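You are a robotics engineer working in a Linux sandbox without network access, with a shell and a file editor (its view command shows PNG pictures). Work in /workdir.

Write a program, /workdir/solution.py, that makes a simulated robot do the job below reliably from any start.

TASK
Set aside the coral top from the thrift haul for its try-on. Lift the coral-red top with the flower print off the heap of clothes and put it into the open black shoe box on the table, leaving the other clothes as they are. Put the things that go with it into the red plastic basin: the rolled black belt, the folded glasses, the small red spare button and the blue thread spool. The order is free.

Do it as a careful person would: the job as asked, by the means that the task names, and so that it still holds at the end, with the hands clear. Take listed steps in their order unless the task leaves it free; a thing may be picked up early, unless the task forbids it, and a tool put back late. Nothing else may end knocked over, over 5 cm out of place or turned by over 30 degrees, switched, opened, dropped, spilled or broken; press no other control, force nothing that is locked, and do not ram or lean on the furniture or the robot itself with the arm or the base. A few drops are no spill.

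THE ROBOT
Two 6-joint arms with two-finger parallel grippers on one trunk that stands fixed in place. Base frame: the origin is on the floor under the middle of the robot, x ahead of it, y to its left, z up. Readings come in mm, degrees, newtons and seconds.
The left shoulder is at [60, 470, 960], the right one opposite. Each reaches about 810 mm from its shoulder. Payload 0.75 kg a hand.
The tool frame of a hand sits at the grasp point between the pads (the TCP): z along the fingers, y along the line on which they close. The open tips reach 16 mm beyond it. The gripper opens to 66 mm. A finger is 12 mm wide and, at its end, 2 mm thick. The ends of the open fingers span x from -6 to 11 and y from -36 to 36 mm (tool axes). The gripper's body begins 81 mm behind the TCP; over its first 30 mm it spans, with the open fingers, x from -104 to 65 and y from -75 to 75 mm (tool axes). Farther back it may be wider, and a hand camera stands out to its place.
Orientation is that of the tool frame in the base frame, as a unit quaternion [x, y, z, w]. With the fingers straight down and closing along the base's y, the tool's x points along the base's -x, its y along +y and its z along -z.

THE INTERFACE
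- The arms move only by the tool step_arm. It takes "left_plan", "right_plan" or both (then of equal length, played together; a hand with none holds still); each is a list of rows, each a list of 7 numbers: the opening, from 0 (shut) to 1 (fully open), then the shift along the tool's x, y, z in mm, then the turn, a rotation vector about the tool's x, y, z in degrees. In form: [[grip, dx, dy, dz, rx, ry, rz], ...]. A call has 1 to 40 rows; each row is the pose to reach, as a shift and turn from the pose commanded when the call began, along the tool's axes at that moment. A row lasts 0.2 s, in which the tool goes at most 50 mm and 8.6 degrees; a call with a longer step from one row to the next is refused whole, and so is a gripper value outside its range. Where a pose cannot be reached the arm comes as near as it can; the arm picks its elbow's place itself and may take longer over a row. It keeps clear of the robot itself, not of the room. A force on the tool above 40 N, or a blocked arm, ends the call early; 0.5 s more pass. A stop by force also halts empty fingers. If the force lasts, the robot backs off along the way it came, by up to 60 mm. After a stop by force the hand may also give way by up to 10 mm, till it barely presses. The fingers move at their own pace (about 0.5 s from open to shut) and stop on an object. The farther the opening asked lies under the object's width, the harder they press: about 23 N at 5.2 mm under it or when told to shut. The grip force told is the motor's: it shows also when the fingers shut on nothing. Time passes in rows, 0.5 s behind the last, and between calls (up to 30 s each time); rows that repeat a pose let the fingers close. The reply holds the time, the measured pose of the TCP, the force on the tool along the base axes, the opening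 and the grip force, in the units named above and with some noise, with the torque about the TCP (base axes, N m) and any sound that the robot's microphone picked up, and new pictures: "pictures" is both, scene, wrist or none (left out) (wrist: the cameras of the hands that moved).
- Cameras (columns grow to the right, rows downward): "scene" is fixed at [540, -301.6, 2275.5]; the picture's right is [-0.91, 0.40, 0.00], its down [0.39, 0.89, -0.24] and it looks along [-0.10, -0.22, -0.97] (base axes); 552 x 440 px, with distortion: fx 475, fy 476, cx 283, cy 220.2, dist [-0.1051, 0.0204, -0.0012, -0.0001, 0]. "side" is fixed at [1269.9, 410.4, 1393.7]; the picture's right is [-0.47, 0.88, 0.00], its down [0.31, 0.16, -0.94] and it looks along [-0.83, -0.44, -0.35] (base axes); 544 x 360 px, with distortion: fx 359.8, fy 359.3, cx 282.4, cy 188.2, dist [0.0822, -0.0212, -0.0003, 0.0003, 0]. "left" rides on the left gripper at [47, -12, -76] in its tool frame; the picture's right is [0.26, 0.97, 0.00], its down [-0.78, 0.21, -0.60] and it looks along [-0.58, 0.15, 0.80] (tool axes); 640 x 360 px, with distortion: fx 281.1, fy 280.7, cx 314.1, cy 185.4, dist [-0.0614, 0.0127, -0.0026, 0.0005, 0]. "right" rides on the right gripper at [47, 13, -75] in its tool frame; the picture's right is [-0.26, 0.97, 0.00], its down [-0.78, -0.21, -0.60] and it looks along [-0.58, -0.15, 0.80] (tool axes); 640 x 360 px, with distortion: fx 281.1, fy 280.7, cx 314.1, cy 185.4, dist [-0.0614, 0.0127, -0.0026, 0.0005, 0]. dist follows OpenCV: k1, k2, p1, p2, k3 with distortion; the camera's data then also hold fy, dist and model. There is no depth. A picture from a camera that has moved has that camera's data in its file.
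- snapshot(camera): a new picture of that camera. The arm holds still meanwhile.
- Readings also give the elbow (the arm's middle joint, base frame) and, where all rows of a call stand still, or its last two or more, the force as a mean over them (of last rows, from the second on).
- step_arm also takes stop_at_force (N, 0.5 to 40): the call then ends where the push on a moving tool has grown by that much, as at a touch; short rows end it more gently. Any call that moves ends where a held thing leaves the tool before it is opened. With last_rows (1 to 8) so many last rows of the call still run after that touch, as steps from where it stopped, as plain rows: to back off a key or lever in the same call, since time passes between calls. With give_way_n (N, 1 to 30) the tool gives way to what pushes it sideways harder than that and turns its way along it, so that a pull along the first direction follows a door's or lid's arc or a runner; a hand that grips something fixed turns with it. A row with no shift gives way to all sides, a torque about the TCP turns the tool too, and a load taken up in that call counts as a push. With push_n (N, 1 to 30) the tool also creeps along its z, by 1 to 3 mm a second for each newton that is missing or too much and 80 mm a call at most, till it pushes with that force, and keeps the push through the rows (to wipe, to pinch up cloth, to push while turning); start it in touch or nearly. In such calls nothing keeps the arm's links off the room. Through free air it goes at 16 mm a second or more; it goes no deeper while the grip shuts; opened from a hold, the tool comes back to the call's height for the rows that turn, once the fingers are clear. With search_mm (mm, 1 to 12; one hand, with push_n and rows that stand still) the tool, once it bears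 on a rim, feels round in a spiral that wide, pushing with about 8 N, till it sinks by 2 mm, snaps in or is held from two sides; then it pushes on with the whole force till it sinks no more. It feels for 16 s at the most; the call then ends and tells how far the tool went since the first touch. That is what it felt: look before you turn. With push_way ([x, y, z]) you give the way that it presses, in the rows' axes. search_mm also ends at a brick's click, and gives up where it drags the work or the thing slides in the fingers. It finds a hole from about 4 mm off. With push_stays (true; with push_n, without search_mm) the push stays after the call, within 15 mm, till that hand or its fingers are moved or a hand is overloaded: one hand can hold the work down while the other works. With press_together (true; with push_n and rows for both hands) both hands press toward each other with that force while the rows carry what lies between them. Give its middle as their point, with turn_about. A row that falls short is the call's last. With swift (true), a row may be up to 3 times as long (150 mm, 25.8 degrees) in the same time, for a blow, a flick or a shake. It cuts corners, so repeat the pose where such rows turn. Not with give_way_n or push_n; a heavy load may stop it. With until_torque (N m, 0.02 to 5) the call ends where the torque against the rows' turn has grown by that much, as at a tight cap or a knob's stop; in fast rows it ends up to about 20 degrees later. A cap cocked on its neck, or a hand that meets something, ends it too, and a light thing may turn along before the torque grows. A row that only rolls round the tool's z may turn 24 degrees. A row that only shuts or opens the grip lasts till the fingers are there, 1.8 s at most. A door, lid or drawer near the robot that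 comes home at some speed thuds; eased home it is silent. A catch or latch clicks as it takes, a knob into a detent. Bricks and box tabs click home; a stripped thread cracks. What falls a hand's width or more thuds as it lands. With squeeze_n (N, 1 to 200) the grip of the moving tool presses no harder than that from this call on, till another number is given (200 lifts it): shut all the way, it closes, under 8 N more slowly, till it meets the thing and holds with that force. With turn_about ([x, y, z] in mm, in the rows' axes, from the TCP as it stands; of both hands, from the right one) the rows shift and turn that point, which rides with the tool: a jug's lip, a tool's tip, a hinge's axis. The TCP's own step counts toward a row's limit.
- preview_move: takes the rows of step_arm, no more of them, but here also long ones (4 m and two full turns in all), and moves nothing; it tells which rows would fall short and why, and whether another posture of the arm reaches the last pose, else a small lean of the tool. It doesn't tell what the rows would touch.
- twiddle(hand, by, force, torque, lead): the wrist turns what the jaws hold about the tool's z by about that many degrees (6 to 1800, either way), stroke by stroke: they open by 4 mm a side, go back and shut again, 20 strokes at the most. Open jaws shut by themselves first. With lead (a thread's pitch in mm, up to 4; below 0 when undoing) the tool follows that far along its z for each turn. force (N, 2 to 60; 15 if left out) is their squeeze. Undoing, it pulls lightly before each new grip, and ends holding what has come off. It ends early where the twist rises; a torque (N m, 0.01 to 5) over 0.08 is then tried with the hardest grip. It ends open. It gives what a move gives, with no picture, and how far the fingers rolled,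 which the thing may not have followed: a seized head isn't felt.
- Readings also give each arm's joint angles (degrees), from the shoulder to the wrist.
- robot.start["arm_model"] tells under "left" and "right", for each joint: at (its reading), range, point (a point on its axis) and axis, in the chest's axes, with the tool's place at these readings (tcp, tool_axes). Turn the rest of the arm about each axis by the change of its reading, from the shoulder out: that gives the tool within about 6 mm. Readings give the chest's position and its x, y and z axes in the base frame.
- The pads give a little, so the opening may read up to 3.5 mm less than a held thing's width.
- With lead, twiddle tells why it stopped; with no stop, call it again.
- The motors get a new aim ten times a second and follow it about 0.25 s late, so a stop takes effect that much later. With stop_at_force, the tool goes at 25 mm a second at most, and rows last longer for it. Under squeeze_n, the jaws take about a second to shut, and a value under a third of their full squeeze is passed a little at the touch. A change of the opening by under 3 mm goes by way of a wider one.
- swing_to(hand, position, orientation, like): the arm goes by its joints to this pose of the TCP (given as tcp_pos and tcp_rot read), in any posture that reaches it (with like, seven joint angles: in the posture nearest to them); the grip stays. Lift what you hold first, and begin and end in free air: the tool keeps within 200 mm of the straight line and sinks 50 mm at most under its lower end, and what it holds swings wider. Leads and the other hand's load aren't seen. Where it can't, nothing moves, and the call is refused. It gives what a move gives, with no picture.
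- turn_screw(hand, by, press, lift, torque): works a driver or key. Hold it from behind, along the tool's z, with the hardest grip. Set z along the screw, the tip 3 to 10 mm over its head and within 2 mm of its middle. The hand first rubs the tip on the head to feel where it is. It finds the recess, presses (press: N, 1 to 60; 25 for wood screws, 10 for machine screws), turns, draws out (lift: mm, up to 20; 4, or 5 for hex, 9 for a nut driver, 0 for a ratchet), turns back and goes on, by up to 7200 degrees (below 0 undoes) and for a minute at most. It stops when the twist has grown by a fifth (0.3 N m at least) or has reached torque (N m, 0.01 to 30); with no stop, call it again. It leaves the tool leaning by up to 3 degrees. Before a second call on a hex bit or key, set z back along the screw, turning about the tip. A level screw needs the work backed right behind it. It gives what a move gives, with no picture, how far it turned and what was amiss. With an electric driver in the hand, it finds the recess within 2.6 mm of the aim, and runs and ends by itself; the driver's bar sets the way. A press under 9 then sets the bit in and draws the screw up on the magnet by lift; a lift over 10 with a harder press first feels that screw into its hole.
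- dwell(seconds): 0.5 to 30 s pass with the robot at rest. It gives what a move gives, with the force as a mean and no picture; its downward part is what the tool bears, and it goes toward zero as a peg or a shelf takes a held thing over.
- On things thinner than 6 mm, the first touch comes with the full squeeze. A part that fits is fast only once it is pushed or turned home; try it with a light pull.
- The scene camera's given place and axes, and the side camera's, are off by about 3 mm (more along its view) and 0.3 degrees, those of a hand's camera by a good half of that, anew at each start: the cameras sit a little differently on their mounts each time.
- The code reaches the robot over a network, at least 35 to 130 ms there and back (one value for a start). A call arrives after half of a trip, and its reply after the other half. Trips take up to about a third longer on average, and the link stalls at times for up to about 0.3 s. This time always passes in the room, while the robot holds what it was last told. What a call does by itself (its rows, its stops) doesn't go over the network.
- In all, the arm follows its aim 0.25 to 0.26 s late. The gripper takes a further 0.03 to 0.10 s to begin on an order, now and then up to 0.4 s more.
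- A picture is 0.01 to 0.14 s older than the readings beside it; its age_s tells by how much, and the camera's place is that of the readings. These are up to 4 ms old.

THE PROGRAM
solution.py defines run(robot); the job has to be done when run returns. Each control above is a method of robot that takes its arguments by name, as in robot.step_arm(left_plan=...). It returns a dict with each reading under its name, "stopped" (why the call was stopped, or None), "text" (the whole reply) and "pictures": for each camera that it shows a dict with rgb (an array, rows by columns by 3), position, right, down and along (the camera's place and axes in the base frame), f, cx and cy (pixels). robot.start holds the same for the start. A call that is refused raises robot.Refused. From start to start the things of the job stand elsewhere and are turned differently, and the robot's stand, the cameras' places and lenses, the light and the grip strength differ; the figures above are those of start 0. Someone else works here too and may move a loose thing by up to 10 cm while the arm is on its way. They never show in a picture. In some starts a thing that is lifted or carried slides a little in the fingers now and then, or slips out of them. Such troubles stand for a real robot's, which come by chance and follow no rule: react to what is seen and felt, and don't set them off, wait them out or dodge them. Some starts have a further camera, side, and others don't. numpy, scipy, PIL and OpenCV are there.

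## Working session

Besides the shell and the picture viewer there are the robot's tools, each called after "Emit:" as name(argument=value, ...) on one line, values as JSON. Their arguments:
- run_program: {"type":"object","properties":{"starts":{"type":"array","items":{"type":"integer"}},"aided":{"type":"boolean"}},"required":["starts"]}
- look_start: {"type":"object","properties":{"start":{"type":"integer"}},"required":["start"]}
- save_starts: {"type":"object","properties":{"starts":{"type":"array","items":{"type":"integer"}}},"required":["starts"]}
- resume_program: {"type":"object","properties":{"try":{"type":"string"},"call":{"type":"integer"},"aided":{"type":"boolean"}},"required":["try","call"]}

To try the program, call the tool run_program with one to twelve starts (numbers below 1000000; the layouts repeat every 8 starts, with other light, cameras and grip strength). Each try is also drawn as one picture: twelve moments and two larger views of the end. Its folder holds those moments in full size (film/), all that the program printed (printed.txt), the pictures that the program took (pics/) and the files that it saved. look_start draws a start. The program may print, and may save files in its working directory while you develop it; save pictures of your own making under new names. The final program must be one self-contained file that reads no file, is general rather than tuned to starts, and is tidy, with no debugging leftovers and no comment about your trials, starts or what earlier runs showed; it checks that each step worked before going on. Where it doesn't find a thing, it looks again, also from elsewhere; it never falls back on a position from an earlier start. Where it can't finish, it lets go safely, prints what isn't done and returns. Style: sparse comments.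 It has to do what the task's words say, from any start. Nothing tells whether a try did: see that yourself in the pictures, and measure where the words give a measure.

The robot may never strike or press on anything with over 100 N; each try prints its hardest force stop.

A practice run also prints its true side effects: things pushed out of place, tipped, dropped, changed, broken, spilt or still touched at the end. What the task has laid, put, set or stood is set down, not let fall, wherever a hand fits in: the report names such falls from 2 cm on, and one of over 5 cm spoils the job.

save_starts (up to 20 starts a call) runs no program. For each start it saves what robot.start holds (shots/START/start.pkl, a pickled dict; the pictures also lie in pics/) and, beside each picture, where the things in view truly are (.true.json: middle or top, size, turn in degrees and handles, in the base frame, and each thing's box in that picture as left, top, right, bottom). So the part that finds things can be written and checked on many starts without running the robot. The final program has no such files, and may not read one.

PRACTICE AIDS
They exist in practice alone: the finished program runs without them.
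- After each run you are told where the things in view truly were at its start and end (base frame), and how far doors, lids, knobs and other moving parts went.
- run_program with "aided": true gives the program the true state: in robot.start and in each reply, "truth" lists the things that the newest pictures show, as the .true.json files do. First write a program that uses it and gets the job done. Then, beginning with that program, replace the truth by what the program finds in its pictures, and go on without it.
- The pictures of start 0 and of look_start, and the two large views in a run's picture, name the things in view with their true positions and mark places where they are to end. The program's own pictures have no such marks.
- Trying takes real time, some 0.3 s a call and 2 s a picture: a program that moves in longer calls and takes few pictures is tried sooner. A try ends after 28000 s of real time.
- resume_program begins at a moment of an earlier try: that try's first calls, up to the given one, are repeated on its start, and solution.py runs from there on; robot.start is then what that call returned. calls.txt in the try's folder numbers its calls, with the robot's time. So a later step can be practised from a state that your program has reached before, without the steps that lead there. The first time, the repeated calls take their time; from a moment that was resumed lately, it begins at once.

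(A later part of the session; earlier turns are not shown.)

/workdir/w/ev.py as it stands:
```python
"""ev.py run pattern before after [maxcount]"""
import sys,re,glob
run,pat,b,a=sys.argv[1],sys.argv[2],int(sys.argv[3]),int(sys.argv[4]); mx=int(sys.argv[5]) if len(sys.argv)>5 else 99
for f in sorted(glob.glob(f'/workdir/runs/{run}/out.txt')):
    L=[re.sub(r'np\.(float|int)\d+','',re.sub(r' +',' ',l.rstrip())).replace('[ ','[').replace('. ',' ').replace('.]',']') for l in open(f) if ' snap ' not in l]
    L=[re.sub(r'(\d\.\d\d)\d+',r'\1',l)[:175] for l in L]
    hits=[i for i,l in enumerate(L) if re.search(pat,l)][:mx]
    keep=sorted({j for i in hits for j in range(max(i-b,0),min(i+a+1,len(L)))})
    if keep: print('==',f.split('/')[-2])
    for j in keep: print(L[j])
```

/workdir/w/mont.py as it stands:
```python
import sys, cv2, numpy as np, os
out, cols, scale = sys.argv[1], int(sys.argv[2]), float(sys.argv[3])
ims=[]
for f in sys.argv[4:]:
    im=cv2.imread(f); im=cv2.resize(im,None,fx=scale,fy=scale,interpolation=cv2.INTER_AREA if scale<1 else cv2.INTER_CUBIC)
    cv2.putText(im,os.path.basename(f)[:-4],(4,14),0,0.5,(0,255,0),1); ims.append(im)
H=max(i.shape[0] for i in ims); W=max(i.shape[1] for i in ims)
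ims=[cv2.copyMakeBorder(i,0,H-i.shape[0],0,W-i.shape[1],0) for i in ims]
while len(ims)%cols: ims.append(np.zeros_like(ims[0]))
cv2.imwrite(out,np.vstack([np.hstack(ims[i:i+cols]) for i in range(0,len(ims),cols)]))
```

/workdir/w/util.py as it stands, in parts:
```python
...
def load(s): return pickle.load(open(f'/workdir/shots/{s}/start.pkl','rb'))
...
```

```bash
cd /workdir && cat src/e_job.py src/dbg.py; cat build.sh
```

```text
# ---------------------------------------------------------------- the job

SMALL = ('button', 'belt', 'spool', 'glasses')
SQUEEZE = {'button': 5, 'belt': 200, 'spool': 20, 'glasses': 12}
SAG = 16.0


class Job:
    def __init__(self, robot):
        self.robot = robot
        self.arms = [Arm(robot, side) for side in ('left', 'right')]
        self.scene_shift = np.zeros(3)
        self.basin = self.box = self.top = None
        self.fruit = []
        self.lying, self.contents = {}, {}
        self.load = None

    # -- finding things

    def scene(self):
        view = View(self.robot.snapshot(camera='scene')['pictures']['scene'])
        for arm in self.arms:
            arm.hide_from(view)
        view.tone, view.eye = view.table_tone(), view.eye + self.scene_shift
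        return view

    def read_scene(self):
        view, middle = self.scene(), np.array([500.0, 0, 0])
        self.basin = self.basin or search([view], 'basin', middle, 1300, step=1.5)
        top = find_top(view, middle, 1400, self.basin)
        self.top = self.top if top is None else top
        if self.basin:
            self.box = search([view], 'box', self.basin.place, 800, step=1.5) or self.box
            self.fruit = find_fruit(self.scene(), self.basin.place, self.top)
        return view

    def get_bearings(self):
        """Finds basin, box and top from above, with the arms swung aside if they hide one, and chooses the arm."""
        for swing in (0, 50, -30):
            for arm in self.arms if swing else ():
                arm.travel([[swing * np.sign(arm.shoulder[1]), 300, 1100, 0, 0, 0]])
            self.read_scene()
            if self.basin and self.box and self.top is not None:
                break
        if not self.basin:
            raise Trouble('the basin is nowhere to be seen')
        self.arm = min(self.arms, key=lambda arm: apart(arm.shoulder, self.basin.place))
        self.outward = bearing(self.basin.place - self.arm.shoulder)
        heap = self.top.mean(0) if self.top is not None else self.arm.shoulder * [1, 0, 1]
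        self.way = np.sign(wrap(self.outward - bearing(heap - self.arm.shoulder)))

    def sweep(self, stations):
        replies = []
        for angle, radius, height, lean, spin in stations:
            self.arm.travel([[self.outward + self.way * angle, radius, TABLE + height, 0, -lean, self.way * spin]], pictures='wrist')
            replies.append(self.arm.reply)
        return replies

    def survey(self):
        """Looks over the free table, which also tells how the arm's readings are off."""
        replies = self.sweep([(0, 330, 270, 0, 0), (15, 330, 270, 0, 0), (30, 330, 270, 0, 0), (45, 330, 270, 0, 0)])
        scene = self.read_scene()
        replies += self.sweep([(38, 440, 210, -15, 25), (30, 400, 200, 20, 0), (25, 540, 200, 12, -20), (15, 470, 210, -15, -25), (0, 480, 240, 0, 0)])
        ties = self.arm.calibrate(replies)
        dbg('cal', ties, self.arm.error)
        views = [self.arm.view(reply) for reply in replies]
        seen, near = locate([scene], 'basin', self.basin.place, 20, 1.5), locate(views, 'basin', self.basin.place, 30)
        dbg('basin', seen.place, seen.score, near.place, near.score, near.seen)
        if near.score > GOOD['basin'][0]:
            self.scene_shift, self.basin = near.place - seen.place, near
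            if self.box:
                self.box = replace(self.box, place=self.box.place + self.scene_shift)
        for name in SMALL:
            self.lying[name] = self.spot(views, name)

    def in_the_open(self, place):
        taken = [apart(place, self.basin.place) < BASIN_FLOOR + 8] + [apart(place, cells).min() < 45 for cells in self.fruit]
        if self.top is not None:
            taken.append(apart(place, self.top.mean(0)) < 280)
        if self.box:
            taken.append((abs((place - self.box.place) @ turn('z', self.box.yaw))[:2] < BOX_CORNERS[0, :2]).all())
        return not any(taken) and 180 < apart(place, self.arm.shoulder) < 800

    def spot(self, views, name):
        centre = self.arm.shoulder + 450 * heading(self.outward + 25 * self.way)
        thing = search(views, name, centre, 520, self.in_the_open)
        dbg('spot', name, thing and (thing.place, thing.yaw, thing.shape.pose, thing.score, thing.seen))
        return thing

    def hunt(self, name):
        """Looks for a thing over the whole table within reach, and last from above."""
        for stations in ([(a, 330, 270, 0, 0) for a in (0, 15, 30, 45)],
                         [(a, 480, 250, 0, 0) for a in (60, 45, 30, 15, 0, -15)],
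                         [(a, 260, 230, -15, 0) for a in (-15, 10, 35, 60, 80)]):
            self.move(*self.arm.from_polar([self.outward + self.way * stations[0][0], stations[0][1], TABLE + stations[0][2], 0, 0, 0]))
            thing = self.spot([self.arm.view(reply) for reply in self.sweep(stations)], name)
            if thing:
                return thing
        return self.spot([self.scene()], name)

    def views_of(self, place, height, backs):
        """Pictures of a place from an upright hand, from so far back toward the shoulder."""
        views = []
        for back, aside in backs:
            radius = np.clip(apart(place, self.arm.shoulder) - back, 220, 555)
            p, R = self.arm.from_polar([bearing(place - self.arm.shoulder) + np.degrees(aside / radius), radius, TABLE + height, 0, 0, 0])
            self.move(p + UP * max(self.ground().rise(carried(p, R, self.outline()), 18) + SAG, 0), R, pictures='wrist')
            views.append(self.arm.view(load=self.load))
        return views

    def inspect(self, name):
        """A close look at a thing, wherever it has got to."""
        thing = self.lying.get(name)
        for _ in range(4):
            thing = thing or self.hunt(name)
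            if not thing:
                break
            views = self.views_of(thing.place, 145, [(85, 20), (25, -20)])
            for other, known in self.lying.items():
                if known and other != name:
                    self.lying[other] = self.follow(views, other, known)
            fit = locate(views, name, thing.place, 125)
            dbg('inspect', name, fit.place, fit.yaw, fit.shape.pose, fit.score, fit.seen)
            if fit.score < GOOD[name][0] or fit.seen < 0.5 or not self.in_the_open(fit.place):
                thing = None
            elif apart(fit.place, thing.place) > 25:
                thing = fit
            else:
                self.lying[name] = with_buckle(views, fit) if name == 'belt' else fit
                return self.lying[name], views
        self.lying[name] = None
        raise Trouble(f'the {name} is nowhere to be seen')

    def follow(self, views, name, known):
        """Where a thing that lies in the way is now, as far as the views tell."""
        still = slide(views, known.shape, known.place, 10, [known.yaw], 1.0)
        if still.seen < 0.8 or still.score > GOOD[name][0] * 0.8:
            return known
        fit = locate(views, name, known.place, 110)
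        return fit if fit.score > GOOD[name][0] and self.in_the_open(fit.place) else known

    def follow_basin(self):
        """Tells whether the basin has been moved, and if so finds it anew."""
        views = [self.scene(), self.arm.look(self.load)]
        still = slide(views, self.basin.shape, self.basin.place, 5, [0], 1.0)
        dbg('basin still', still.place - self.basin.place, still.score, still.seen)
        if still.score > GOOD['basin'][0] and apart(still.place, self.basin.place) < 5:
            return False
        fit = locate(views, 'basin', self.basin.place, 130, 1.5)
        near = fit.place if fit.score > GOOD['basin'][0] else self.basin.place
        fit = locate(self.views_of(near, 230, [(190, 60), (190, -60)]) + [self.scene()], 'basin', near, 130)
        dbg('basin anew', fit.place - self.basin.place, fit.score, fit.seen)
        if fit.score < GOOD['basin'][0]:
            raise Trouble('the basin is no longer to be seen')
        shift = fit.place - self.basin.place
        if length(shift) > 4:
            self.contents = {name: replace(thing, place=thing.place + shift) for name, thing in self.contents.items()}
            self.basin = fit
        return True

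    # -- moving among things

    def ground(self, without=None):
        ground = Ground(self.arm.shoulder)
        ground.add_basin(self.basin.place)
        if self.box:
            ground.add(self.box.points(BOX_CORNERS + 4 * np.sign(BOX_CORNERS) + (BOX_RIM_Z - TABLE + 2) * UP))
        if self.top is not None:
            ground.add(at_height(self.top.mean(0), 0) + ring(230, TABLE + 125))
        for cells in self.fruit:
            ground.add(cells + 60 * UP)
            ground.add(at_height(cells.mean(0), 0) + ring(152, TABLE + 122))
        for name, thing in [*self.lying.items(), *self.contents.items()]:
            if thing and name != without:
                ground.add_thing(name, thing)
        return ground

    def outline(self):
        points = hand_points(self.arm.opening if self.load is None else self.arm.gap)
        return points if self.load is None else np.vstack([points, self.load])

    def move(self, p, R, drop=0.0, pace=42.0, **options):
        """Travels to a pose by the way that need go least high, and comes down on it by at least drop."""
        arm, ground = self.arm, self.ground()
        if not arm.aim_known:
            arm.regain_aim()
        start, end = arm.polar(*arm.pose()), arm.polar(p, R)
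        first, last, ways = start.copy(), end.copy(), []
        first[2] = last[2] = TABLE + 140
        for detour, between in ((0, []), (8, [np.r_[first[0], last[1:]]]), (8, [np.r_[last[0], first[1:]]])):
            way = [first, *between, last]
            poses = [arm.from_polar(first)] + [pose for a, b in zip(way, way[1:]) for pose in arm.leg(a, b, 15)]
            over = first[2] + ground.rise(carried(*map(np.array, zip(*poses)), self.outline()), 18).max() + SAG + 6
            ways.append((max(over, end[2] + drop) + detour, detour, way))
        cost, detour, way = min(ways, key=lambda way: way[0])
        way = np.array(way)
        way[:, 2] = cost - detour
        way[0, 2] = max(way[0, 2], start[2])
        arm.travel([*way, end], pace, **options)

    def lower(self, p, R, step=12.0):
        """Goes straight down to a pose in short steps. Returns how far above it the hand was held up."""
        arm, balks = self.arm, 0
        while (height := arm.pose()[0][2] - p[2]) > 2 and balks < 2:
            down = min(height / np.ceil(height / step), 6 if balks else step)
            arm.lead([(p + (height - down) * UP, R)], 7)
            balks = balks + 1 if p[2] + height - arm.pose()[0][2] < 0.4 * down else 0
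        return height if height > 2 else 0.0

    # -- the small things

    def choose(self, name, thing):
        ground, grips = self.ground(without=name), grips_for(name, thing)
        grips.cost = pick_costs(self.arm, ground, thing, grips)
        order = np.argsort(grips.cost)
        order = order[grips.cost[order] < 1000]
        if not len(order):
            raise Trouble(f'the hand has no way to the {name}')
        leans = grips.R[order, 2, 0].round(2)
        grips = grips[np.concatenate([order[leans == lean][:1 if name == 'button' else 24] for lean in np.unique(leans)])]
        cost, i, release = best_release(self.arm, ground, thing, grips, spots_in_basin(name, thing, self.basin.place, self.contents, self.outward))
        dbg('choose', name, 'pick', grips.cost[i], self.arm.polar(*grips[i].on(thing.place, thing.yaw)), 'total', cost, 'release', release.place - self.basin.place, self.arm.polar(*grips[i].on(release.place, release.yaw)))
        if not np.isfinite(cost):
            raise Trouble(f'the arm cannot bring the {name} to the basin')
        return grips[[i]]

    def pick(self, name):
        arm = self.arm
        thing, views = self.inspect(name)
        grip = self.choose(name, thing)
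        p, R = grip[0].on(thing.place, thing.yaw)
        hover = thing.body()[:, 2].max() + TABLE + TIP + 30 - p[2]
        arm.opening = grip.opening
        self.move(p + hover * UP, R, drop=40, pictures='wrist')
        last = arm.view()
        check = slide([last], thing.shape, thing.place, 24, [thing.yaw], 1.0)
        dbg('check', check.place - thing.place, check.score, check.seen)
        if check.seen > 0.3 and (check.score < 0.5 * GOOD[name][0] or apart(check.place, thing.place) > 12):
            raise Trouble(f'the {name} has moved')
        thing = replace(thing, place=slide(views + [last], thing.shape, thing.place, 6, [thing.yaw], 1.0).place)
        p, R = grip[0].on(thing.place, thing.yaw)
        if name == 'button':
            if self.lower(p + 8 * UP, R) or self.touch_table(p, R):
                raise Trouble('the fingers met something beside the button')
        elif self.lower(p, R) > 8:
            raise Trouble(f'the fingers came down on the {name}')
        dbg('at grip', arm.pose()[0] - p)
        peek(self, 'before grip', name)
        miss = arm.pose()[0] - p
        arm.grip(0, squeeze_n=SQUEEZE[name])
        peek(self, 'gripped', name)
        self.check_hold(name, grip)
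        grip.p[0] += (miss - R[:, 1] * (miss @ R[:, 1])) @ turn('z', thing.yaw)
        if name == 'belt' and thing.shape.pose == 'flat':
            grip.p[0, :2] *= (BELT_OUTER - arm.gap / 2) / length(grip.p[0, :2])
        self.lying[name], self.load = None, (thing.body() - grip.p[0]) @ grip.R[0]
        arm.rise(45)
        peek(self, 'lifted', name)
        self.check_hold(name, grip)
        return thing, grip

    def touch_table(self, p, R):
        """Lowers the fingertips until the table holds them up. Tells whether something else did so sooner."""
        arm, owed = self.arm, 0.0
        for _ in range(8):
            before = arm.pose()[0][2]
            arm.lead([(at_height(p, before - 3), R)])
            owed = max(owed + 2.5 - (before - arm.pose()[0][2]), 0)
            if owed > (2 if arm.pose()[0][2] < p[2] + 1 else 5):
                break
        dbg('touch', arm.pose()[0] - p)
        return arm.pose()[0][2] > p[2] + 7

    def check_hold(self, name, grip):
        if not 0.55 * grip.width < self.arm.gap < min(1.4 * grip.width, grip.opening - 4):
            raise Trouble(f'the {name} is not in the fingers')

    def set_down(self, name, thing, grip):
        arm = self.arm
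        for attempt in range(3):
            _, _, release = best_release(arm, self.ground(), thing, grip, spots_in_basin(name, thing, self.basin.place, self.contents, self.outward))
            p, R = grip[0].on(release.place, release.yaw)
            above = p + (BASIN_RIM_Z + SAG + 8 - release.place[2]) * UP
            self.move(above, R, pace=30)
            self.check_hold(name, grip)
            if attempt == 2 or not self.follow_basin():
                break
        mouth = p + max(BASIN_FLOOR_Z + 66 - release.place[2], 24) * UP
        arm.lead([(mouth, R)])
        self.check_hold(name, grip)
        short = self.lower(p, R)
        dbg('release', arm.pose()[0] - p, short, release.place)
        peek(self, 'down', name, 'basin')
        arm.grip(max(grip.parting, arm.gap + 8))
        peek(self, 'opened', name)
        self.load = None
        self.contents[name] = replace(release, place=at_height(release.place + arm.pose()[0] - p, BASIN_FLOOR_Z + short))
        arm.rise(75, 10)
        peek(self, 'left', name, 'basin')

    def recover(self):
        """Lets go of what is low over the table, and rises."""
        arm = self.arm
        if self.load is None or arm.gap < 6:
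            self.load = None
            if arm.opening < arm.gap + 3:
                arm.grip(arm.gap + 12)
        if not arm.aim_known:
            arm.regain_aim()
        arm.rise(max(TABLE + 130 - arm.pose()[0][2], 10))

    def stow(self, name):
        for _ in range(3):
            try:
                self.arm.opening = FULL_GAP
                self.set_down(name, *self.pick(name))
                return
            except Trouble as trouble:
                print(f'{name}: {trouble}')
                dbg(f'{name}: {trouble}')
                self.recover()


def with_buckle(views, belt):
    if belt.shape.pose != 'flat':
        return belt
    fits = [slide(views, shape, belt.place, 3, np.arange(0, 360, 3), 1.0) for shape in SHAPES['buckle']]
    dbg('buckle', [(f.yaw, f.score, f.seen) for f in fits])
    best = max(fits, key=lambda fit: fit.score * fit.seen * (1.3 if fit.shape.pose == 'flat' else 1))
    return replace(belt, yaw=best.yaw, tail=best.shape.wires)


def find_top(view, centre, span, basin):
    """The corners of the largest coral patch that is not the basin."""
    patches = [cells for cells in blobs(view, coral, at_height(centre, TABLE + 100), span, 3.0, 24)
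               if len(cells) * 9 > 15000 and not (basin and apart(cells.mean(0), basin.place) < BASIN_RIM)]
    if patches:
        corners = cv2.boxPoints(cv2.minAreaRect(max(patches, key=len)[:, :2].astype(np.float32)))
        return np.c_[corners, np.full(4, TABLE + 100)]


def find_fruit(view, basin, top):
    """Heaps of brightly coloured things near the basin, which stand higher than it."""
    view.hide(basin + ring(BASIN_RIM + 4, 76), 1)
    patches = blobs(view, fruit, at_height(basin, TABLE + 140), 480, 3.0, 24)
    patches = [cells for cells in patches if len(cells) * 9 > 2000 and (top is None or apart(cells.mean(0), top.mean(0)) > 300)]
    return [np.vstack(patches)] if patches else []


def run(robot):
    job = Job(robot)
    job.get_bearings()
    job.survey()
    for name in SMALL:
        job.stow(name)
    job.arm.opening = FULL_GAP
    job.views_of(job.basin.place, 200, [(60, 0)])

# ---- dev harness
import pickle as _pk, time as _tm, traceback as _tb
np.set_printoptions(suppress=True, precision=1, linewidth=200)
_OUT = open('out.txt', 'w')
_LOG = []
def dbg(*a):
    print(*a, file=_OUT, flush=True)
class _Proxy:
    def __init__(s, robot):
        s._r = robot; s.start = robot.start; s.Refused = robot.Refused; s.n = 0
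        _LOG.append(('start', {}, dict(robot.start)))
    def __getattr__(s, name):
        f = getattr(s._r, name)
        def call(**kw):
            t0 = _tm.time(); r = f(**kw); s.n += 1
            _LOG.append((name, kw, dict(r)))
            side = 'left' if 'left_plan' in kw or kw.get('hand') == 'left' or kw.get('camera') == 'left' else 'right'
            rows = kw.get(side + '_plan', [])
            if name != 'snapshot':
                a = ARMS.get(side); e = ''
                if a is not None and rows:
                    aim = a.aim[0] + a.aim[1] @ np.array(rows[-1][1:4]); e = np.array(r[side + '_tcp_pos']) - aim
                f3 = lambda v, d=0: ','.join(f'{x:.{d}f}' for x in v)
                miss = a.as_true(*a.reading(r))[0] - WANT.pop(side) if side in WANT else []
                dbg(f"  #{s.n} n{len(rows)} t{r['t']:.0f} p={f3(a.as_true(*a.reading(r))[0])} miss={f3(miss,1)} lag={f3(e)} F={f3(r[side+'_wrist_force'])} g={r[side+'_finger_gap']}/{r[side+'_grasp_force']:.0f}", ('SLOW %.0f' % (_tm.time()-t0)) if _tm.time()-t0 > 15 else '', ('STOP ' + str(r['stopped'])) if r['stopped'] else '', *[l[:200] for l in r['text'].split('\n') if any(w in l for w in ('thud', 'short', 'click', 'sound'))])
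            else:
                dbg(f"  #{s.n} snap {kw['camera']}")
            return r
        return call
ARMS = {}
_arm_init = Arm.__init__
def _init(self, robot, side):
    _arm_init(self, robot, side); ARMS[side] = self
Arm.__init__ = _init
WANT = {}
_lead = Arm.lead
def _lead2(self, poses, *a, **k):
    WANT[self.side] = poses[-1][0]; _lead(self, poses, *a, **k)
Arm.lead = _lead2
KEYS = dict(belt='rolled belt', spool='thread spool', glasses='folded glasses', button='button', basin='red plastic basin', box='shoe box', top='coral print fleece top')
def peek(job, tag, *names):
    if 'truth' not in job.robot.start: return
    r = job.robot.snapshot(camera=job.arm.side)
    dbg('   PEEK', tag, *[f"{n}:{[int(x) for x in t['centre']]} y{t.get('yaw')} t{t.get('tilt')} z{t.get('foot_top_z')}" for n in names for t in r['truth'] if t['name'] == KEYS[n]])
_run = run
def run(robot):
    try:
        _run(_Proxy(robot))
    except Exception:
        dbg(_tb.format_exc()); print(_tb.format_exc()[-600:])
    _pk.dump(_LOG, open('log.pkl', 'wb'))
    _pk.dump({k: (a.error, a.tone) for k, a in ARMS.items()}, open('cal.pkl', 'wb'))
#!/bin/bash
# usage: build.sh part... ; concatenates into solution.py
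cd /workdir/src && cat "$@" > /workdir/solution.py && python3 -m py_compile /workdir/solution.py && echo built
```

```bash
cd /workdir; ls runs | tail -30; ls shots/3 shots/3/pics
```

```text
004_start12
004_start7
005_start0
006_start0
007_start0
007_start16
007_start8
008_start0
010_start0
010_start1
010_start12
010_start2
010_start28
010_start3
010_start33
010_start35
010_start4
010_start5
010_start6
010_start7
011_start0
011_start3
012_start0
013_start3
014_start0
014_start3
015_start0
015_start3
015_start5
015_start7
shots/3:
pics
start.pkl

shots/3/pics:
000_left.json
000_left.png
000_left.true.json
000_right.json
000_right.png
000_right.true.json
000_scene.json
000_scene.png
000_scene.true.json
000_side.json
000_side.png
000_side.true.json
```

View /workdir/start0/pics/000_scene.png

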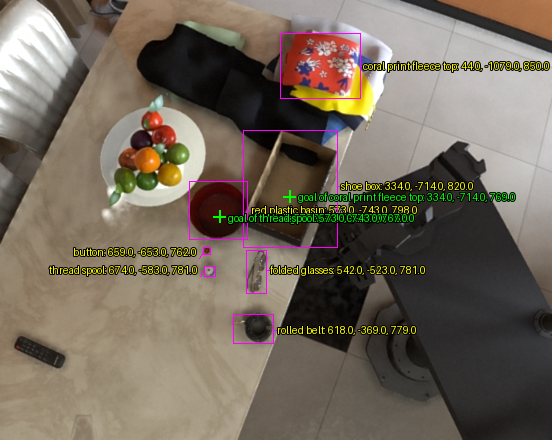

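```bash
cd /workdir && python3 w/mont.py /tmp/m.png 2 1.6 shots/3/pics/000_scene.png shots/1/pics/000_scene.png shots/3/pics/000_side.png shots/1/pics/000_side.png; python3 - <<'E'
import json,pickle
for s in (3,11,19,1,0,2):
    st=pickle.load(open(f'/workdir/shots/{s}/start.pkl','rb'))
    print(s, st['chest position'], st['chest axes'], st['left_tcp_pos'], st['right_tcp_pos'])
    for t in json.load(open(f'/workdir/shots/{s}/pics/000_scene.true.json')) if True else []:
        if isinstance(t,dict) and 'top' in t.get('name',''): print(t)
E
```

```text
3 [-0.1, -0.1, 960.1] [[1.0, 0.0, 0.0], [0.0, 1.0, 0.0], [0.0, 0.0, 1.0]] [304.5, 435.3, 1100.9] [395.9, -469.1, 1036.4]
11 [-0.1, 0.1, 959.9] [[1.0, 0.0, 0.0], [0.0, 1.0, 0.0], [0.0, 0.0, 1.0]] [298.2, 385.9, 1171.9] [396.0, -469.3, 1036.4]
19 [-0.0, 0.1, 960.1] [[1.0, 0.0, 0.0], [0.0, 1.0, 0.0], [0.0, 0.0, 1.0]] [272.2, 418.4, 1084.8] [396.2, -469.1, 1036.5]
1 [-0.0, -0.0, 960.1] [[1.0, 0.0, 0.0], [0.0, 1.0, 0.0], [0.0, 0.0, 1.0]] [321.5, 410.1, 1167.8] [395.6, -469.8, 1036.7]
0 [-0.0, 0.2, 959.9] [[1.0, 0.0, 0.0], [0.0, 1.0, 0.0], [0.0, 0.0, 1.0]] [396.7, 470.5, 1101.2] [318.5, -402.0, 1105.9]
2 [0.1, 0.0, 960.0] [[1.0, 0.0, 0.0], [0.0, 1.0, 0.0], [0.0, 0.0, 1.0]] [341.2, 416.5, 1143.3] [395.8, -469.9, 1036.3]
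```

View /tmp/m.png

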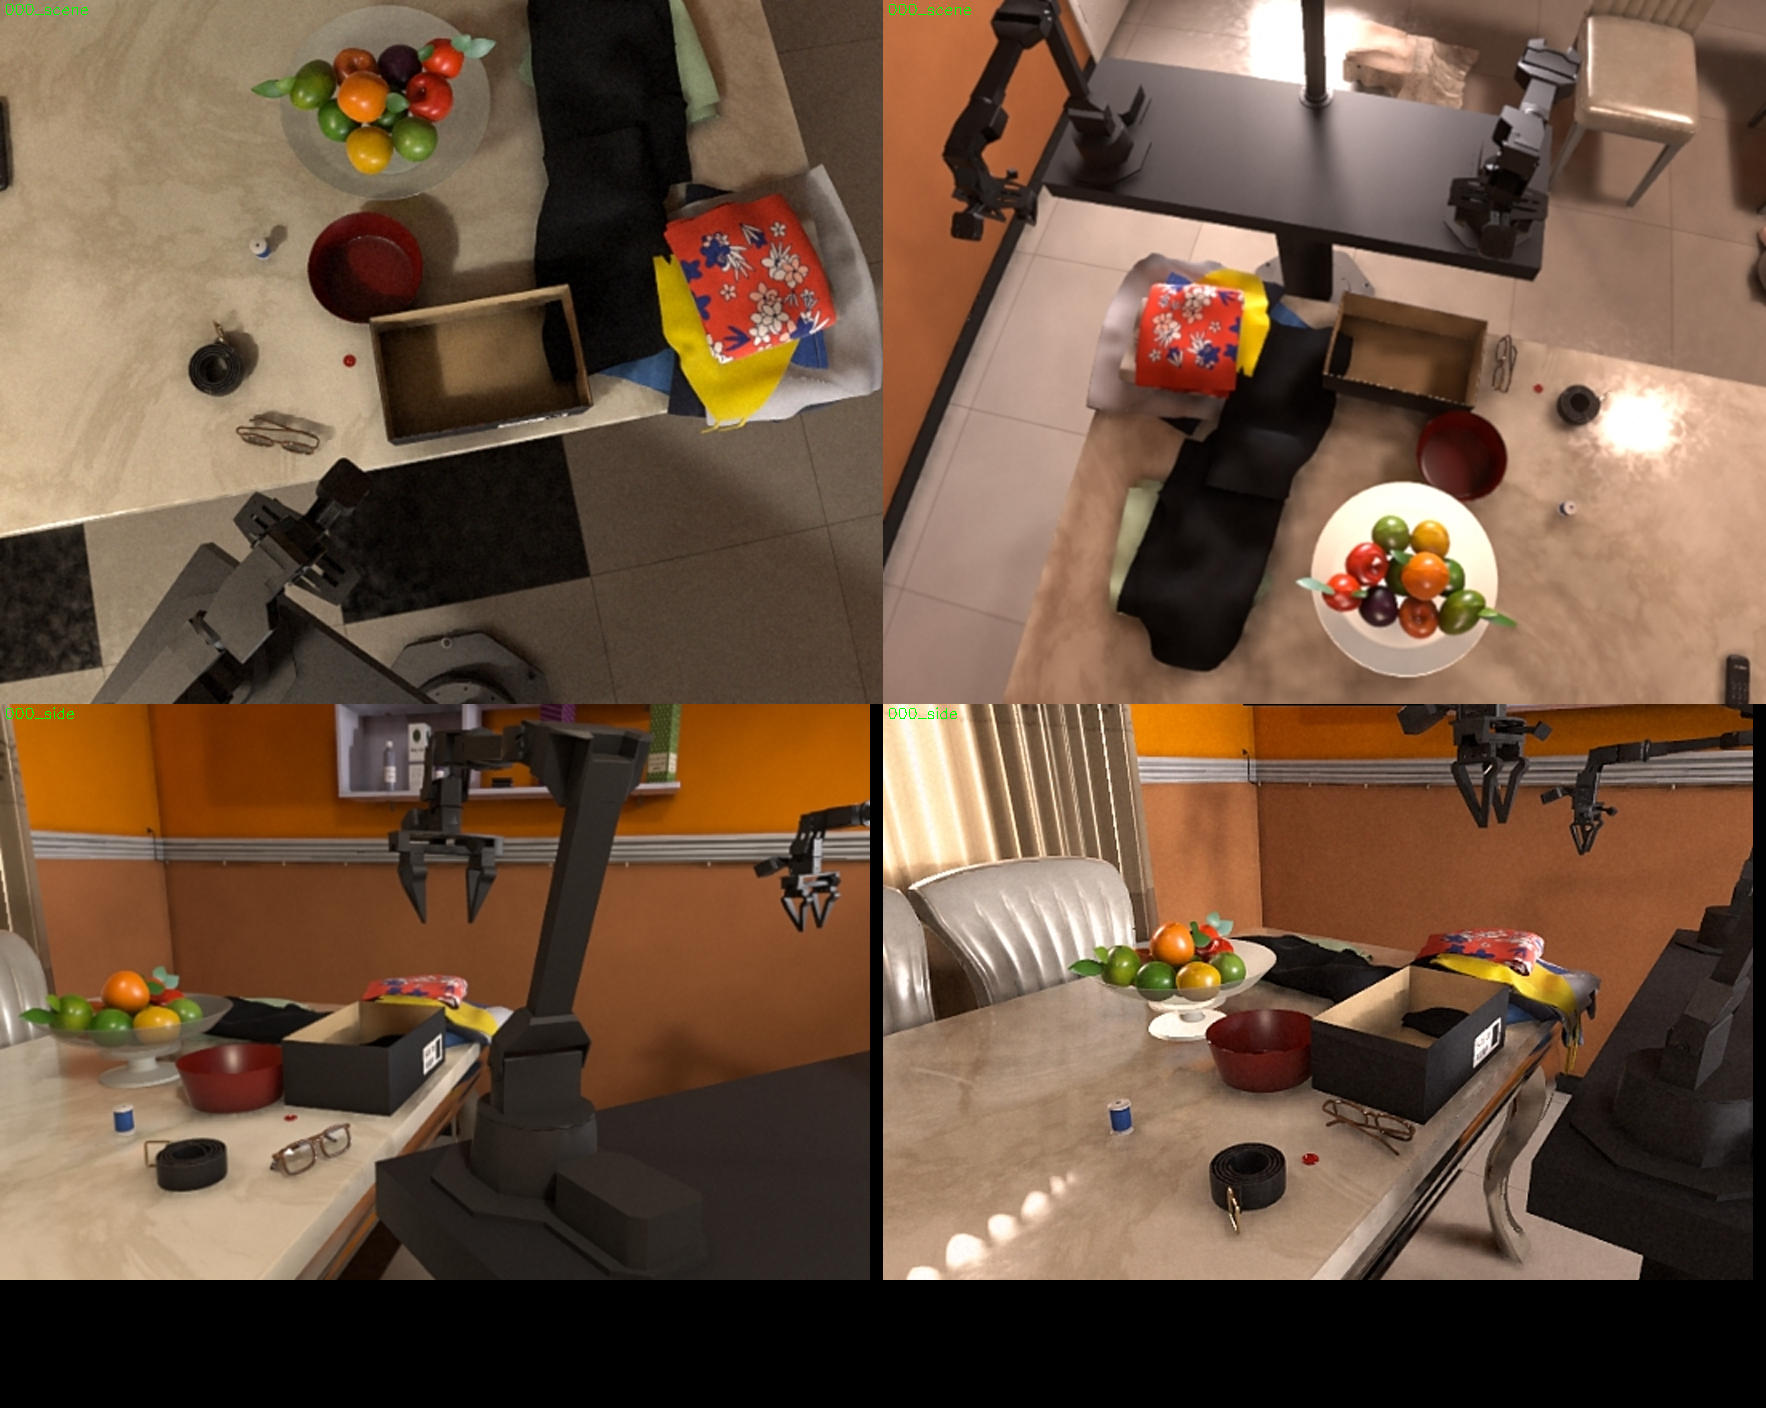

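```bash
cd /workdir && ls runs/007_start0 runs/007_start0/pics runs/007_start16/pics runs/007_start8/pics runs/008_start0/pics | head -80; cat runs/007_start*/printed.txt | cut -c1-200 | head -60
```

```text
runs/007_start0:
calls.txt
film
film.png
log.pkl
out.txt
pics
printed.txt
solution.py

runs/007_start0/pics:
000_left.json
000_left.png
000_right.json
000_right.png
000_scene.json
000_scene.png
000_side.json
000_side.png
003_right.json
003_right.png
005_right.json
005_right.png
006_right.json
006_right.png
007_right.json
007_right.png
008_right.json
008_right.png
008_scene.json
008_scene.png
009_right.json
009_right.png
009_scene.json
009_scene.png
010_side.json
010_side.png

runs/007_start16/pics:
000_left.json
000_left.png
000_right.json
000_right.png
000_scene.json
000_scene.png
000_side.json
000_side.png
004_right.json
004_right.png
005_right.json
005_right.png
007_right.json
007_right.png
009_right.json
009_right.png
009_scene.json
009_scene.png
010_right.json
010_right.png
010_scene.json
010_scene.png
011_side.json
011_side.png

runs/007_start8/pics:
000_left.json
000_left.png
000_right.json
000_right.png
000_scene.json
000_scene.png
000_side.json
000_side.png
006_right.json
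006_right.png
007_right.json
007_right.png
008_right.json
008_right.png
010_right.json
mode 0 1798038274.2022014
1798038587.8947933
mode 2 1798038272.2940106
1798038684.298031
mode 1 1798038274.523645
1798038317.5192747
```

```bash
cd /workdir && d=runs/007_start0/pics; python3 w/mont.py /tmp/m.png 3 1.0 $d/003_right.png $d/005_right.png $d/006_right.png $d/007_right.png $d/008_right.png $d/009_right.png $d/008_scene.png $d/009_scene.png $d/010_side.png; cut -c1-220 runs/007_start0/out.txt | head -30
```

```text
 t=2.4 real=3.3 cmd=[ 300. -750. 1050.] err=[-3.   6.4 -2.2] rerr=[1.3 0.1 0.5] F=[-7.5, 10.9, -5.7] gap=66.0 gf=0.0 q=[-49.5, 1.3, 0.0, 90.8, 0.7, 89.0, 0.0] stop=None
 t=4.7 real=3.1 cmd=[  60. -900. 1000.] err=[ 1.6  6.2 -8.7] rerr=[ 1.5 -0.7  0.3] F=[0.1, 15.5, -3.1] gap=66.0 gf=0.0 q=[-90.1, 8.0, 0.0, 93.6, 0.8, 70.0, -0.6] stop=None
 t=6.5 real=5.1 cmd=[   4.5 -978.5  950. ] err=[  2.    5.4 -10.8] rerr=[ 1.3 -0.9  0.2] F=[1.9, 16.9, -2.3] gap=66.0 gf=0.1 q=[-96.3, 25.8, 0.0, 77.2, 0.7, 68.5, 30.3] stop=None
 t=7.7 real=5.8 cmd=[   4.5 -978.5  902. ] err=[ 1.5  1.8 -5.8] rerr=[ 0.7 -0.8 -0.2] F=[-0.7, -5.4, 6.3] gap=66.0 gf=0.1 q=[-96.3, 28.5, 0.0, 81.3, 0.7, 61.1, 30.5] stop=None
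 t=9.1 real=62.5 cmd=[   4.5 -978.5  835. ] err=[ 1.3 -1.   5.1] rerr=[-0.4 -0.6 -0.4] F=[-1.3, -3.6, 13.6] gap=65.8 gf=0.1 q=[-96.3, 32.9, 0.0, 85.6, 0.7, 51.3, 30.7] stop=None
 t=10.6 real=88.2 cmd=[   4.5 -978.5  835. ] err=[ 3.5 -0.9  2.4] rerr=[-0.5 -0.7 -0.4] F=[0.9, 0.5, 10.6] gap=13.6 gf=20.8 q=[-96.0, 33.1, 0.0, 85.9, 0.7, 50.7, 31.0] stop=None
 t=12.0 real=58.3 cmd=[   4.5 -978.5  965. ] err=[  4.5   4.1 -30.6] rerr=[ 3.3 -1.3  0.4] F=[1.0, 2.5, -9.5] gap=11.3 gf=16.2 q=[-96.1, 27.5, 0.0, 75.1, 0.9, 70.9, 30.4] stop=None
   TOP [39.0, -1069.0, 868.0] [[83.0, -1204.0, 852.0], [210.0, -1064.0, 836.0], [22.0, -922.0, 918.0], [-91.0, -1074.0, 896.0]] 940.0 0.31
 t=13.8 real=81.3 cmd=[   4.5 -928.5 1165. ] err=[  0.   -2.6 -16.4] rerr=[ 1.9 -1.   0. ] F=[3.6, 17.7, -16.6] gap=10.8 gf=15.2 q=[-97.2, 21.6, 0.0, 42.8, 0.9, 107.6, 30.1] stop=None
   TOP [-28.0, -942.0, 1016.0] [[72.0, -957.0, 950.0], [68.0, -868.0, 952.0], [-108.0, -919.0, 912.0], [-101.0, -1012.0, 1087.0]] 1154.0 0.15
```

View /tmp/m.png

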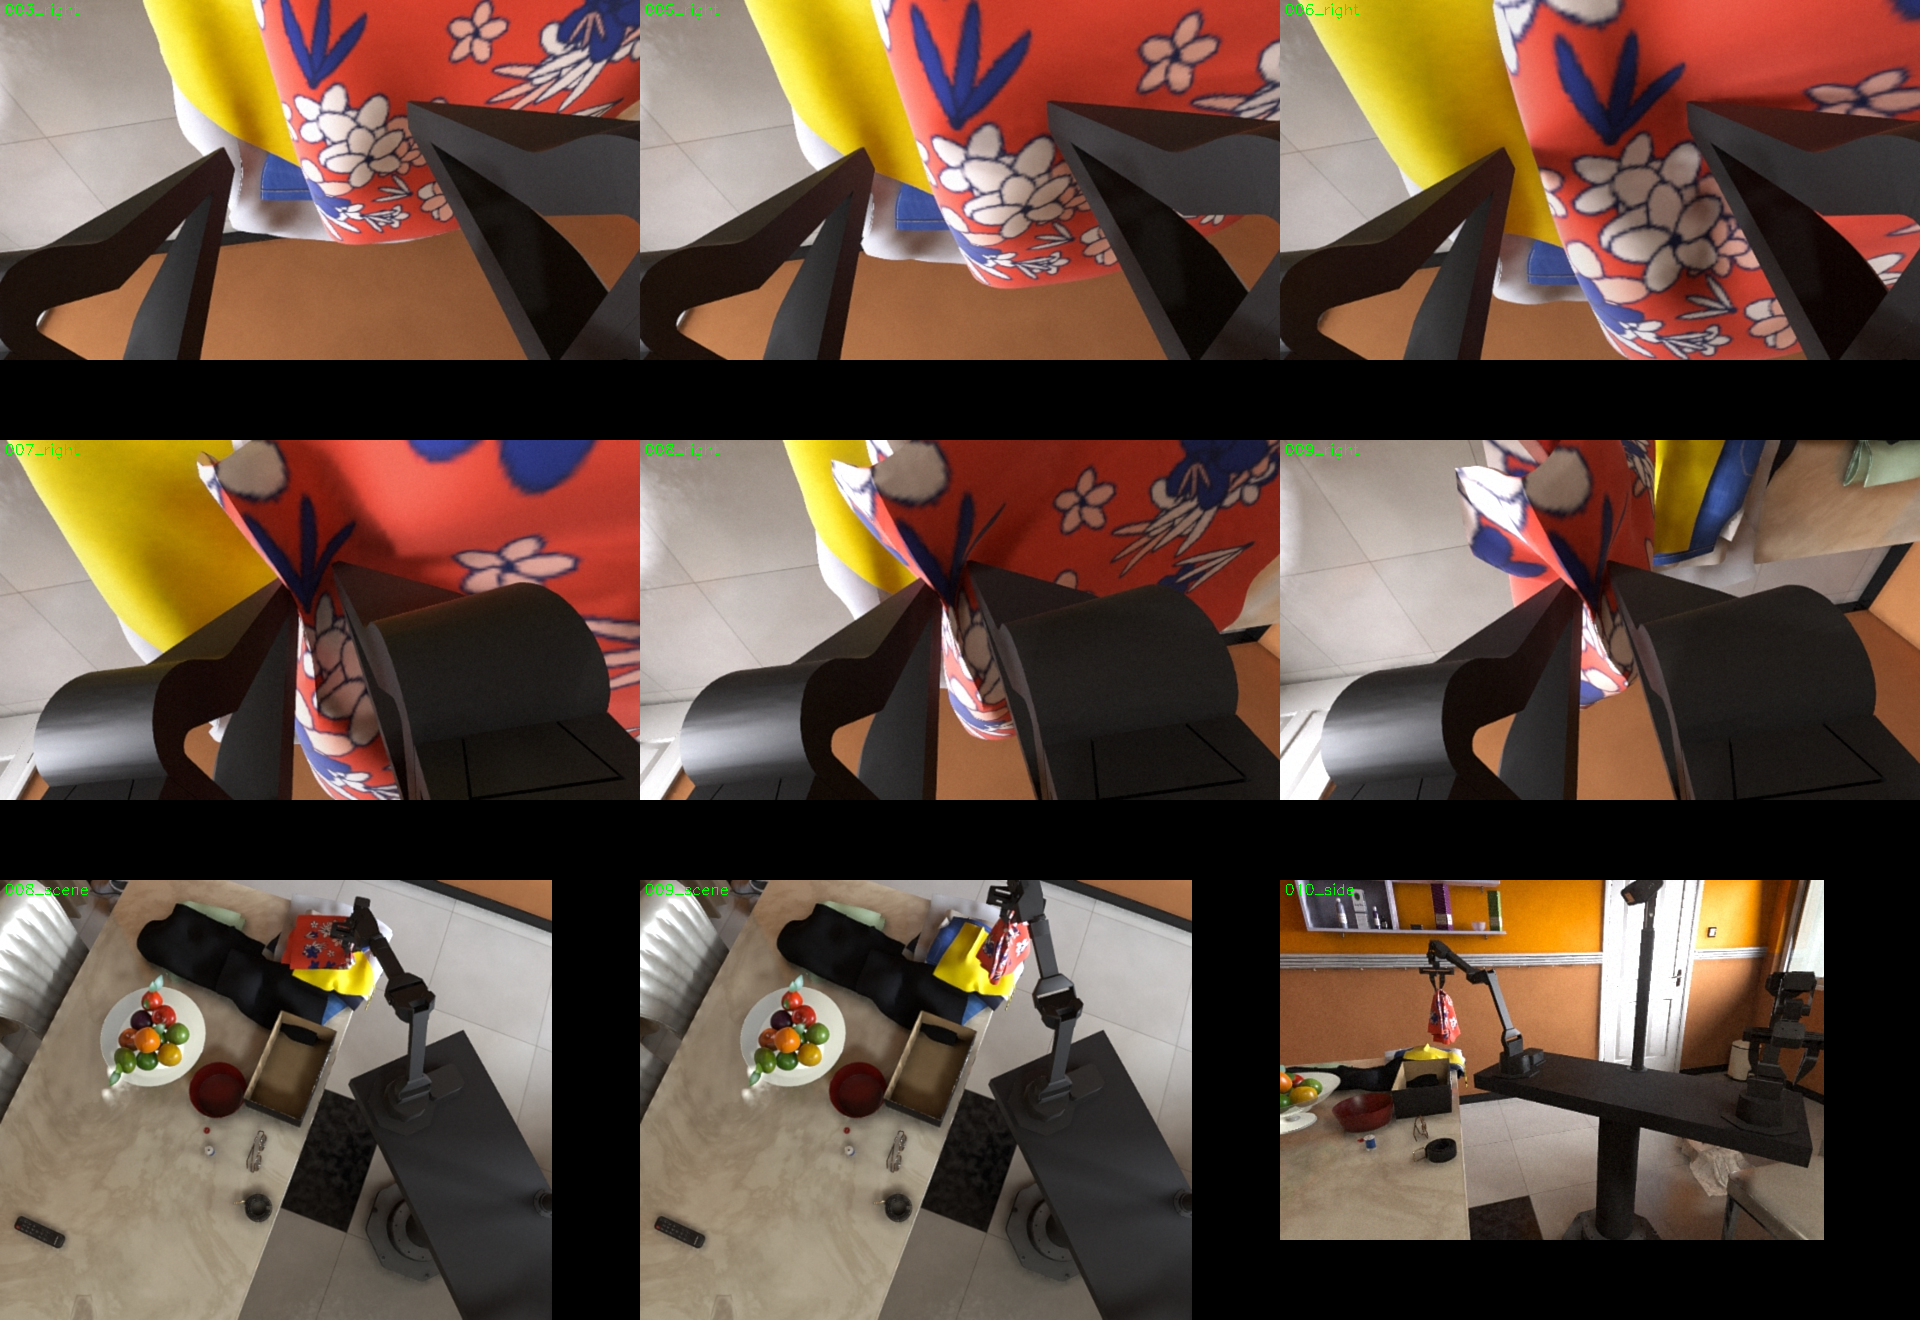

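```bash
cd /workdir && python3 w/ev.py 'runs/015_start*' '^touch' 8 5 2 | cut -c1-150
```

```text
(no output)
```

```bash
cd /workdir && cat w/ev.py; grep -h -B8 -A6 'touch' runs/015_start0/out.txt runs/015_start5/out.txt | cut -c1-130 | head -70
```

```text
"""ev.py run pattern before after [maxcount]"""
import sys,re,glob
run,pat,b,a=sys.argv[1],sys.argv[2],int(sys.argv[3]),int(sys.argv[4]); mx=int(sys.argv[5]) if len(sys.argv)>5 else 99
for f in sorted(glob.glob(f'/workdir/runs/{run}/out.txt')):
    L=[re.sub(r'np\.(float|int)\d+','',re.sub(r' +',' ',l.rstrip())).replace('[ ','[').replace('. ',' ').replace('.]',']') for l in open(f) if ' snap ' not in l]
    L=[re.sub(r'(\d\.\d\d)\d+',r'\1',l)[:175] for l in L]
    hits=[i for i,l in enumerate(L) if re.search(pat,l)][:mx]
    keep=sorted({j for i in hits for j in range(max(i-b,0),min(i+a+1,len(L)))})
    if keep: print('==',f.split('/')[-2])
    for j in keep: print(L[j])
  #16 n18 t61 p=658,-651,807 miss=-0.0,0.8,-2.8 lag=-1,1,-3 F=11,-2,4 g=32.9/0  
check [-0.3 -0.3  0. ] 0.633042 1.0
  #17 n3 t62 p=659,-652,797 miss=1.0,0.0,-0.2 lag=-2,1,-3 F=-14,1,4 g=32.9/0  
  #18 n3 t64 p=659,-652,788 miss=0.9,0.2,0.8 lag=-2,1,-3 F=-26,4,5 g=32.9/0  
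  #19 n2 t64 p=659,-652,784 miss=1.1,0.1,-1.2 lag=-1,1,-4 F=-34,5,4 g=32.9/0  
  #20 n2 t65 p=659,-651,781 miss=0.9,0.5,0.0 lag=0,2,-4 F=14,-2,2 g=32.9/0  
  #21 n2 t66 p=658,-651,779 miss=0.5,0.5,1.5 lag=1,2,-3 F=23,-2,4 g=32.9/0  
  #22 n2 t67 p=658,-651,779 miss=0.7,0.4,2.8 lag=1,1,1 F=28,-2,6 g=33.1/0  
touch [ 0.7  0.4 -0.1]
at grip [ 0.7  0.4 -0.1]
  #23 snap right
   PEEK before grip button:[659, -653, 762] y99.0 t0 z[760.0, 764.0]
  #24 n1 t73 p=656,-652,779 miss= lag=-1,1,0 F=22,-1,9 g=27.8/3  
  #25 snap right
   PEEK gripped button:[659, -653, 762] y99.0 t0 z[760.0, 764.0]
--
check [-0.3 -0.7  0. ] 0.6573834 1.0
  #38 n3 t100 p=659,-650,805 miss=1.4,1.4,0.9 lag=3,3,3 F=9,-1,6 g=32.9/0  
  #39 n3 t102 p=657,-651,796 miss=-0.5,1.1,-0.4 lag=2,4,3 F=9,-0,4 g=32.9/0  
  #40 n3 t103 p=656,-651,785 miss=-1.3,0.5,-1.9 lag=1,5,1 F=-3,2,6 g=32.9/0  
  #41 n2 t104 p=658,-652,784 miss=0.9,-0.7,1.2 lag=-1,5,-2 F=-33,5,3 g=32.9/0  
  #42 n2 t105 p=660,-652,782 miss=2.2,0.1,1.7 lag=1,3,0 F=10,-1,4 g=32.9/0  
  #43 n2 t106 p=657,-651,779 miss=-0.0,0.6,0.1 lag=2,4,1 F=2,1,4 g=32.7/0  
  #44 n2 t107 p=657,-651,779 miss=-0.0,0.6,3.0 lag=-0,4,1 F=-31,4,6 g=32.9/0  
touch [-0.   0.6  0.1]
at grip [-0.   0.6  0.1]
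  #45 snap right
   PEEK before grip button:[659, -653, 762] y99.0 t0 z[760.0, 764.0]
  #46 n1 t108 p=657,-652,779 miss= lag=-0,4,0 F=-8,1,6 g=20.9/4  
  #47 snap right
   PEEK gripped button:[659, -655, 762] y92.0 t3 z[760.0, 765.0]
--
  #18 n3 t67 p=525,-615,793 miss=0.2,0.1,-2.0 lag=1,2,2 F=-7,2,6 g=32.9/0  
  #19 n2 t68 p=527,-615,788 miss=2.1,-0.0,2.1 lag=3,2,4 F=2,1,6 g=32.9/0  
  #20 n2 t69 p=525,-616,786 miss=0.7,-0.5,-0.1 lag=4,2,4 F=-4,1,4 g=32.9/0  
  #21 n2 t70 p=523,-616,784 miss=-1.1,-0.7,1.2 lag=3,1,5 F=3,0,6 g=32.9/0  
  #22 n2 t71 p=523,-616,781 miss=-1.3,-0.8,-0.6 lag=2,0,5 F=0,0,6 g=32.9/0  
  #23 n2 t72 p=524,-616,780 miss=-0.1,-1.0,2.9 lag=-2,-0,5 F=-20,2,9 g=33.7/1  
  #24 n2 t73 p=525,-616,780 miss=0.1,-1.0,2.9 lag=1,-2,10 F=-12,1,13 g=33.7/2  
  #25 n2 t74 p=525,-616,780 miss=0.4,-1.1,2.8 lag=2,-3,13 F=-12,2,17 g=34.0/4  
touch [ 0.4 -1.1  2.1]
at grip [ 0.4 -1.1  2.1]
  #26 snap right
   PEEK before grip button:[523, -615, 762] y-93.0 t0 z[760.0, 764.0]
  #27 n1 t80 p=525,-617,780 miss= lag=2,-3,13 F=-12,3,18 g=34.4/4  
  #28 snap right
   PEEK gripped button:[523, -615, 762] y-93.0 t0 z[760.0, 764.0]
--
  #34 n3 t101 p=525,-614,804 miss=0.4,1.2,0.2 lag=4,3,4 F=3,-0,6 g=33.7/0  
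  #35 n3 t102 p=523,-615,795 miss=-1.8,0.4,-0.0 lag=2,3,4 F=-5,1,5 g=33.7/0  
  #36 n3 t103 p=524,-616,786 miss=-0.7,-0.9,-0.1 lag=1,2,3 F=-3,2,6 g=33.7/0  
  #37 n2 t104 p=524,-616,783 miss=-0.5,-1.1,0.1 lag=-2,1,2 F=-15,2,6 g=33.7/0  
  #38 n2 t105 p=526,-617,781 miss=1.4,-1.6,0.6 lag=-0,-0,3 F=-8,2,7 g=34.0/1  
  #39 n2 t106 p=526,-617,780 miss=1.9,-1.5,2.8 lag=2,-2,5 F=8,-0,10 g=34.4/2  
  #40 n2 t107 p=526,-617,780 miss=1.8,-1.4,3.0 lag=4,-3,8 F=13,-2,12 g=34.0/1  
  #41 n2 t108 p=526,-617,780 miss=1.8,-1.6,2.9 lag=5,-5,11 F=12,-2,13 g=34.0/1  
touch [ 1.8 -1.6  2.3]
at grip [ 1.8 -1.6  2.3]
  #42 snap right
   PEEK before grip button:[523, -615, 762] y-93.0 t0 z[760.0, 764.0]
  #43 n1 t114 p=524,-616,780 miss= lag=3,-4,11 F=4,-1,17 g=28.9/3  
  #44 snap right
   PEEK gripped button:[523, -615, 762] y-93.0 t0 z[760.0, 764.0]
--
check [-3.6 -2.1  0. ] 0.73170537 1.0
  #57 n3 t144 p=524,-615,804 miss=0.5,-0.2,0.6 lag=3,-1,4 F=2,-1,6 g=33.7/0  
  #58 n3 t146 p=524,-615,796 miss=0.5,0.2,0.4 lag=4,-0,5 F=2,-1,5 g=33.7/0  
  #59 n3 t147 p=524,-615,786 miss=-0.0,0.5,0.2 lag=4,-0,5 F=3,-1,5 g=33.7/0  
  #60 n2 t148 p=523,-615,782 miss=-0.8,0.5,-0.9 lag=3,0,4 F=-2,0,6 g=33.7/0  
  #61 n2 t149 p=524,-615,780 miss=0.2,0.5,1.1 lag=-2,2,2 F=-16,3,7 g=34.0/1  
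```

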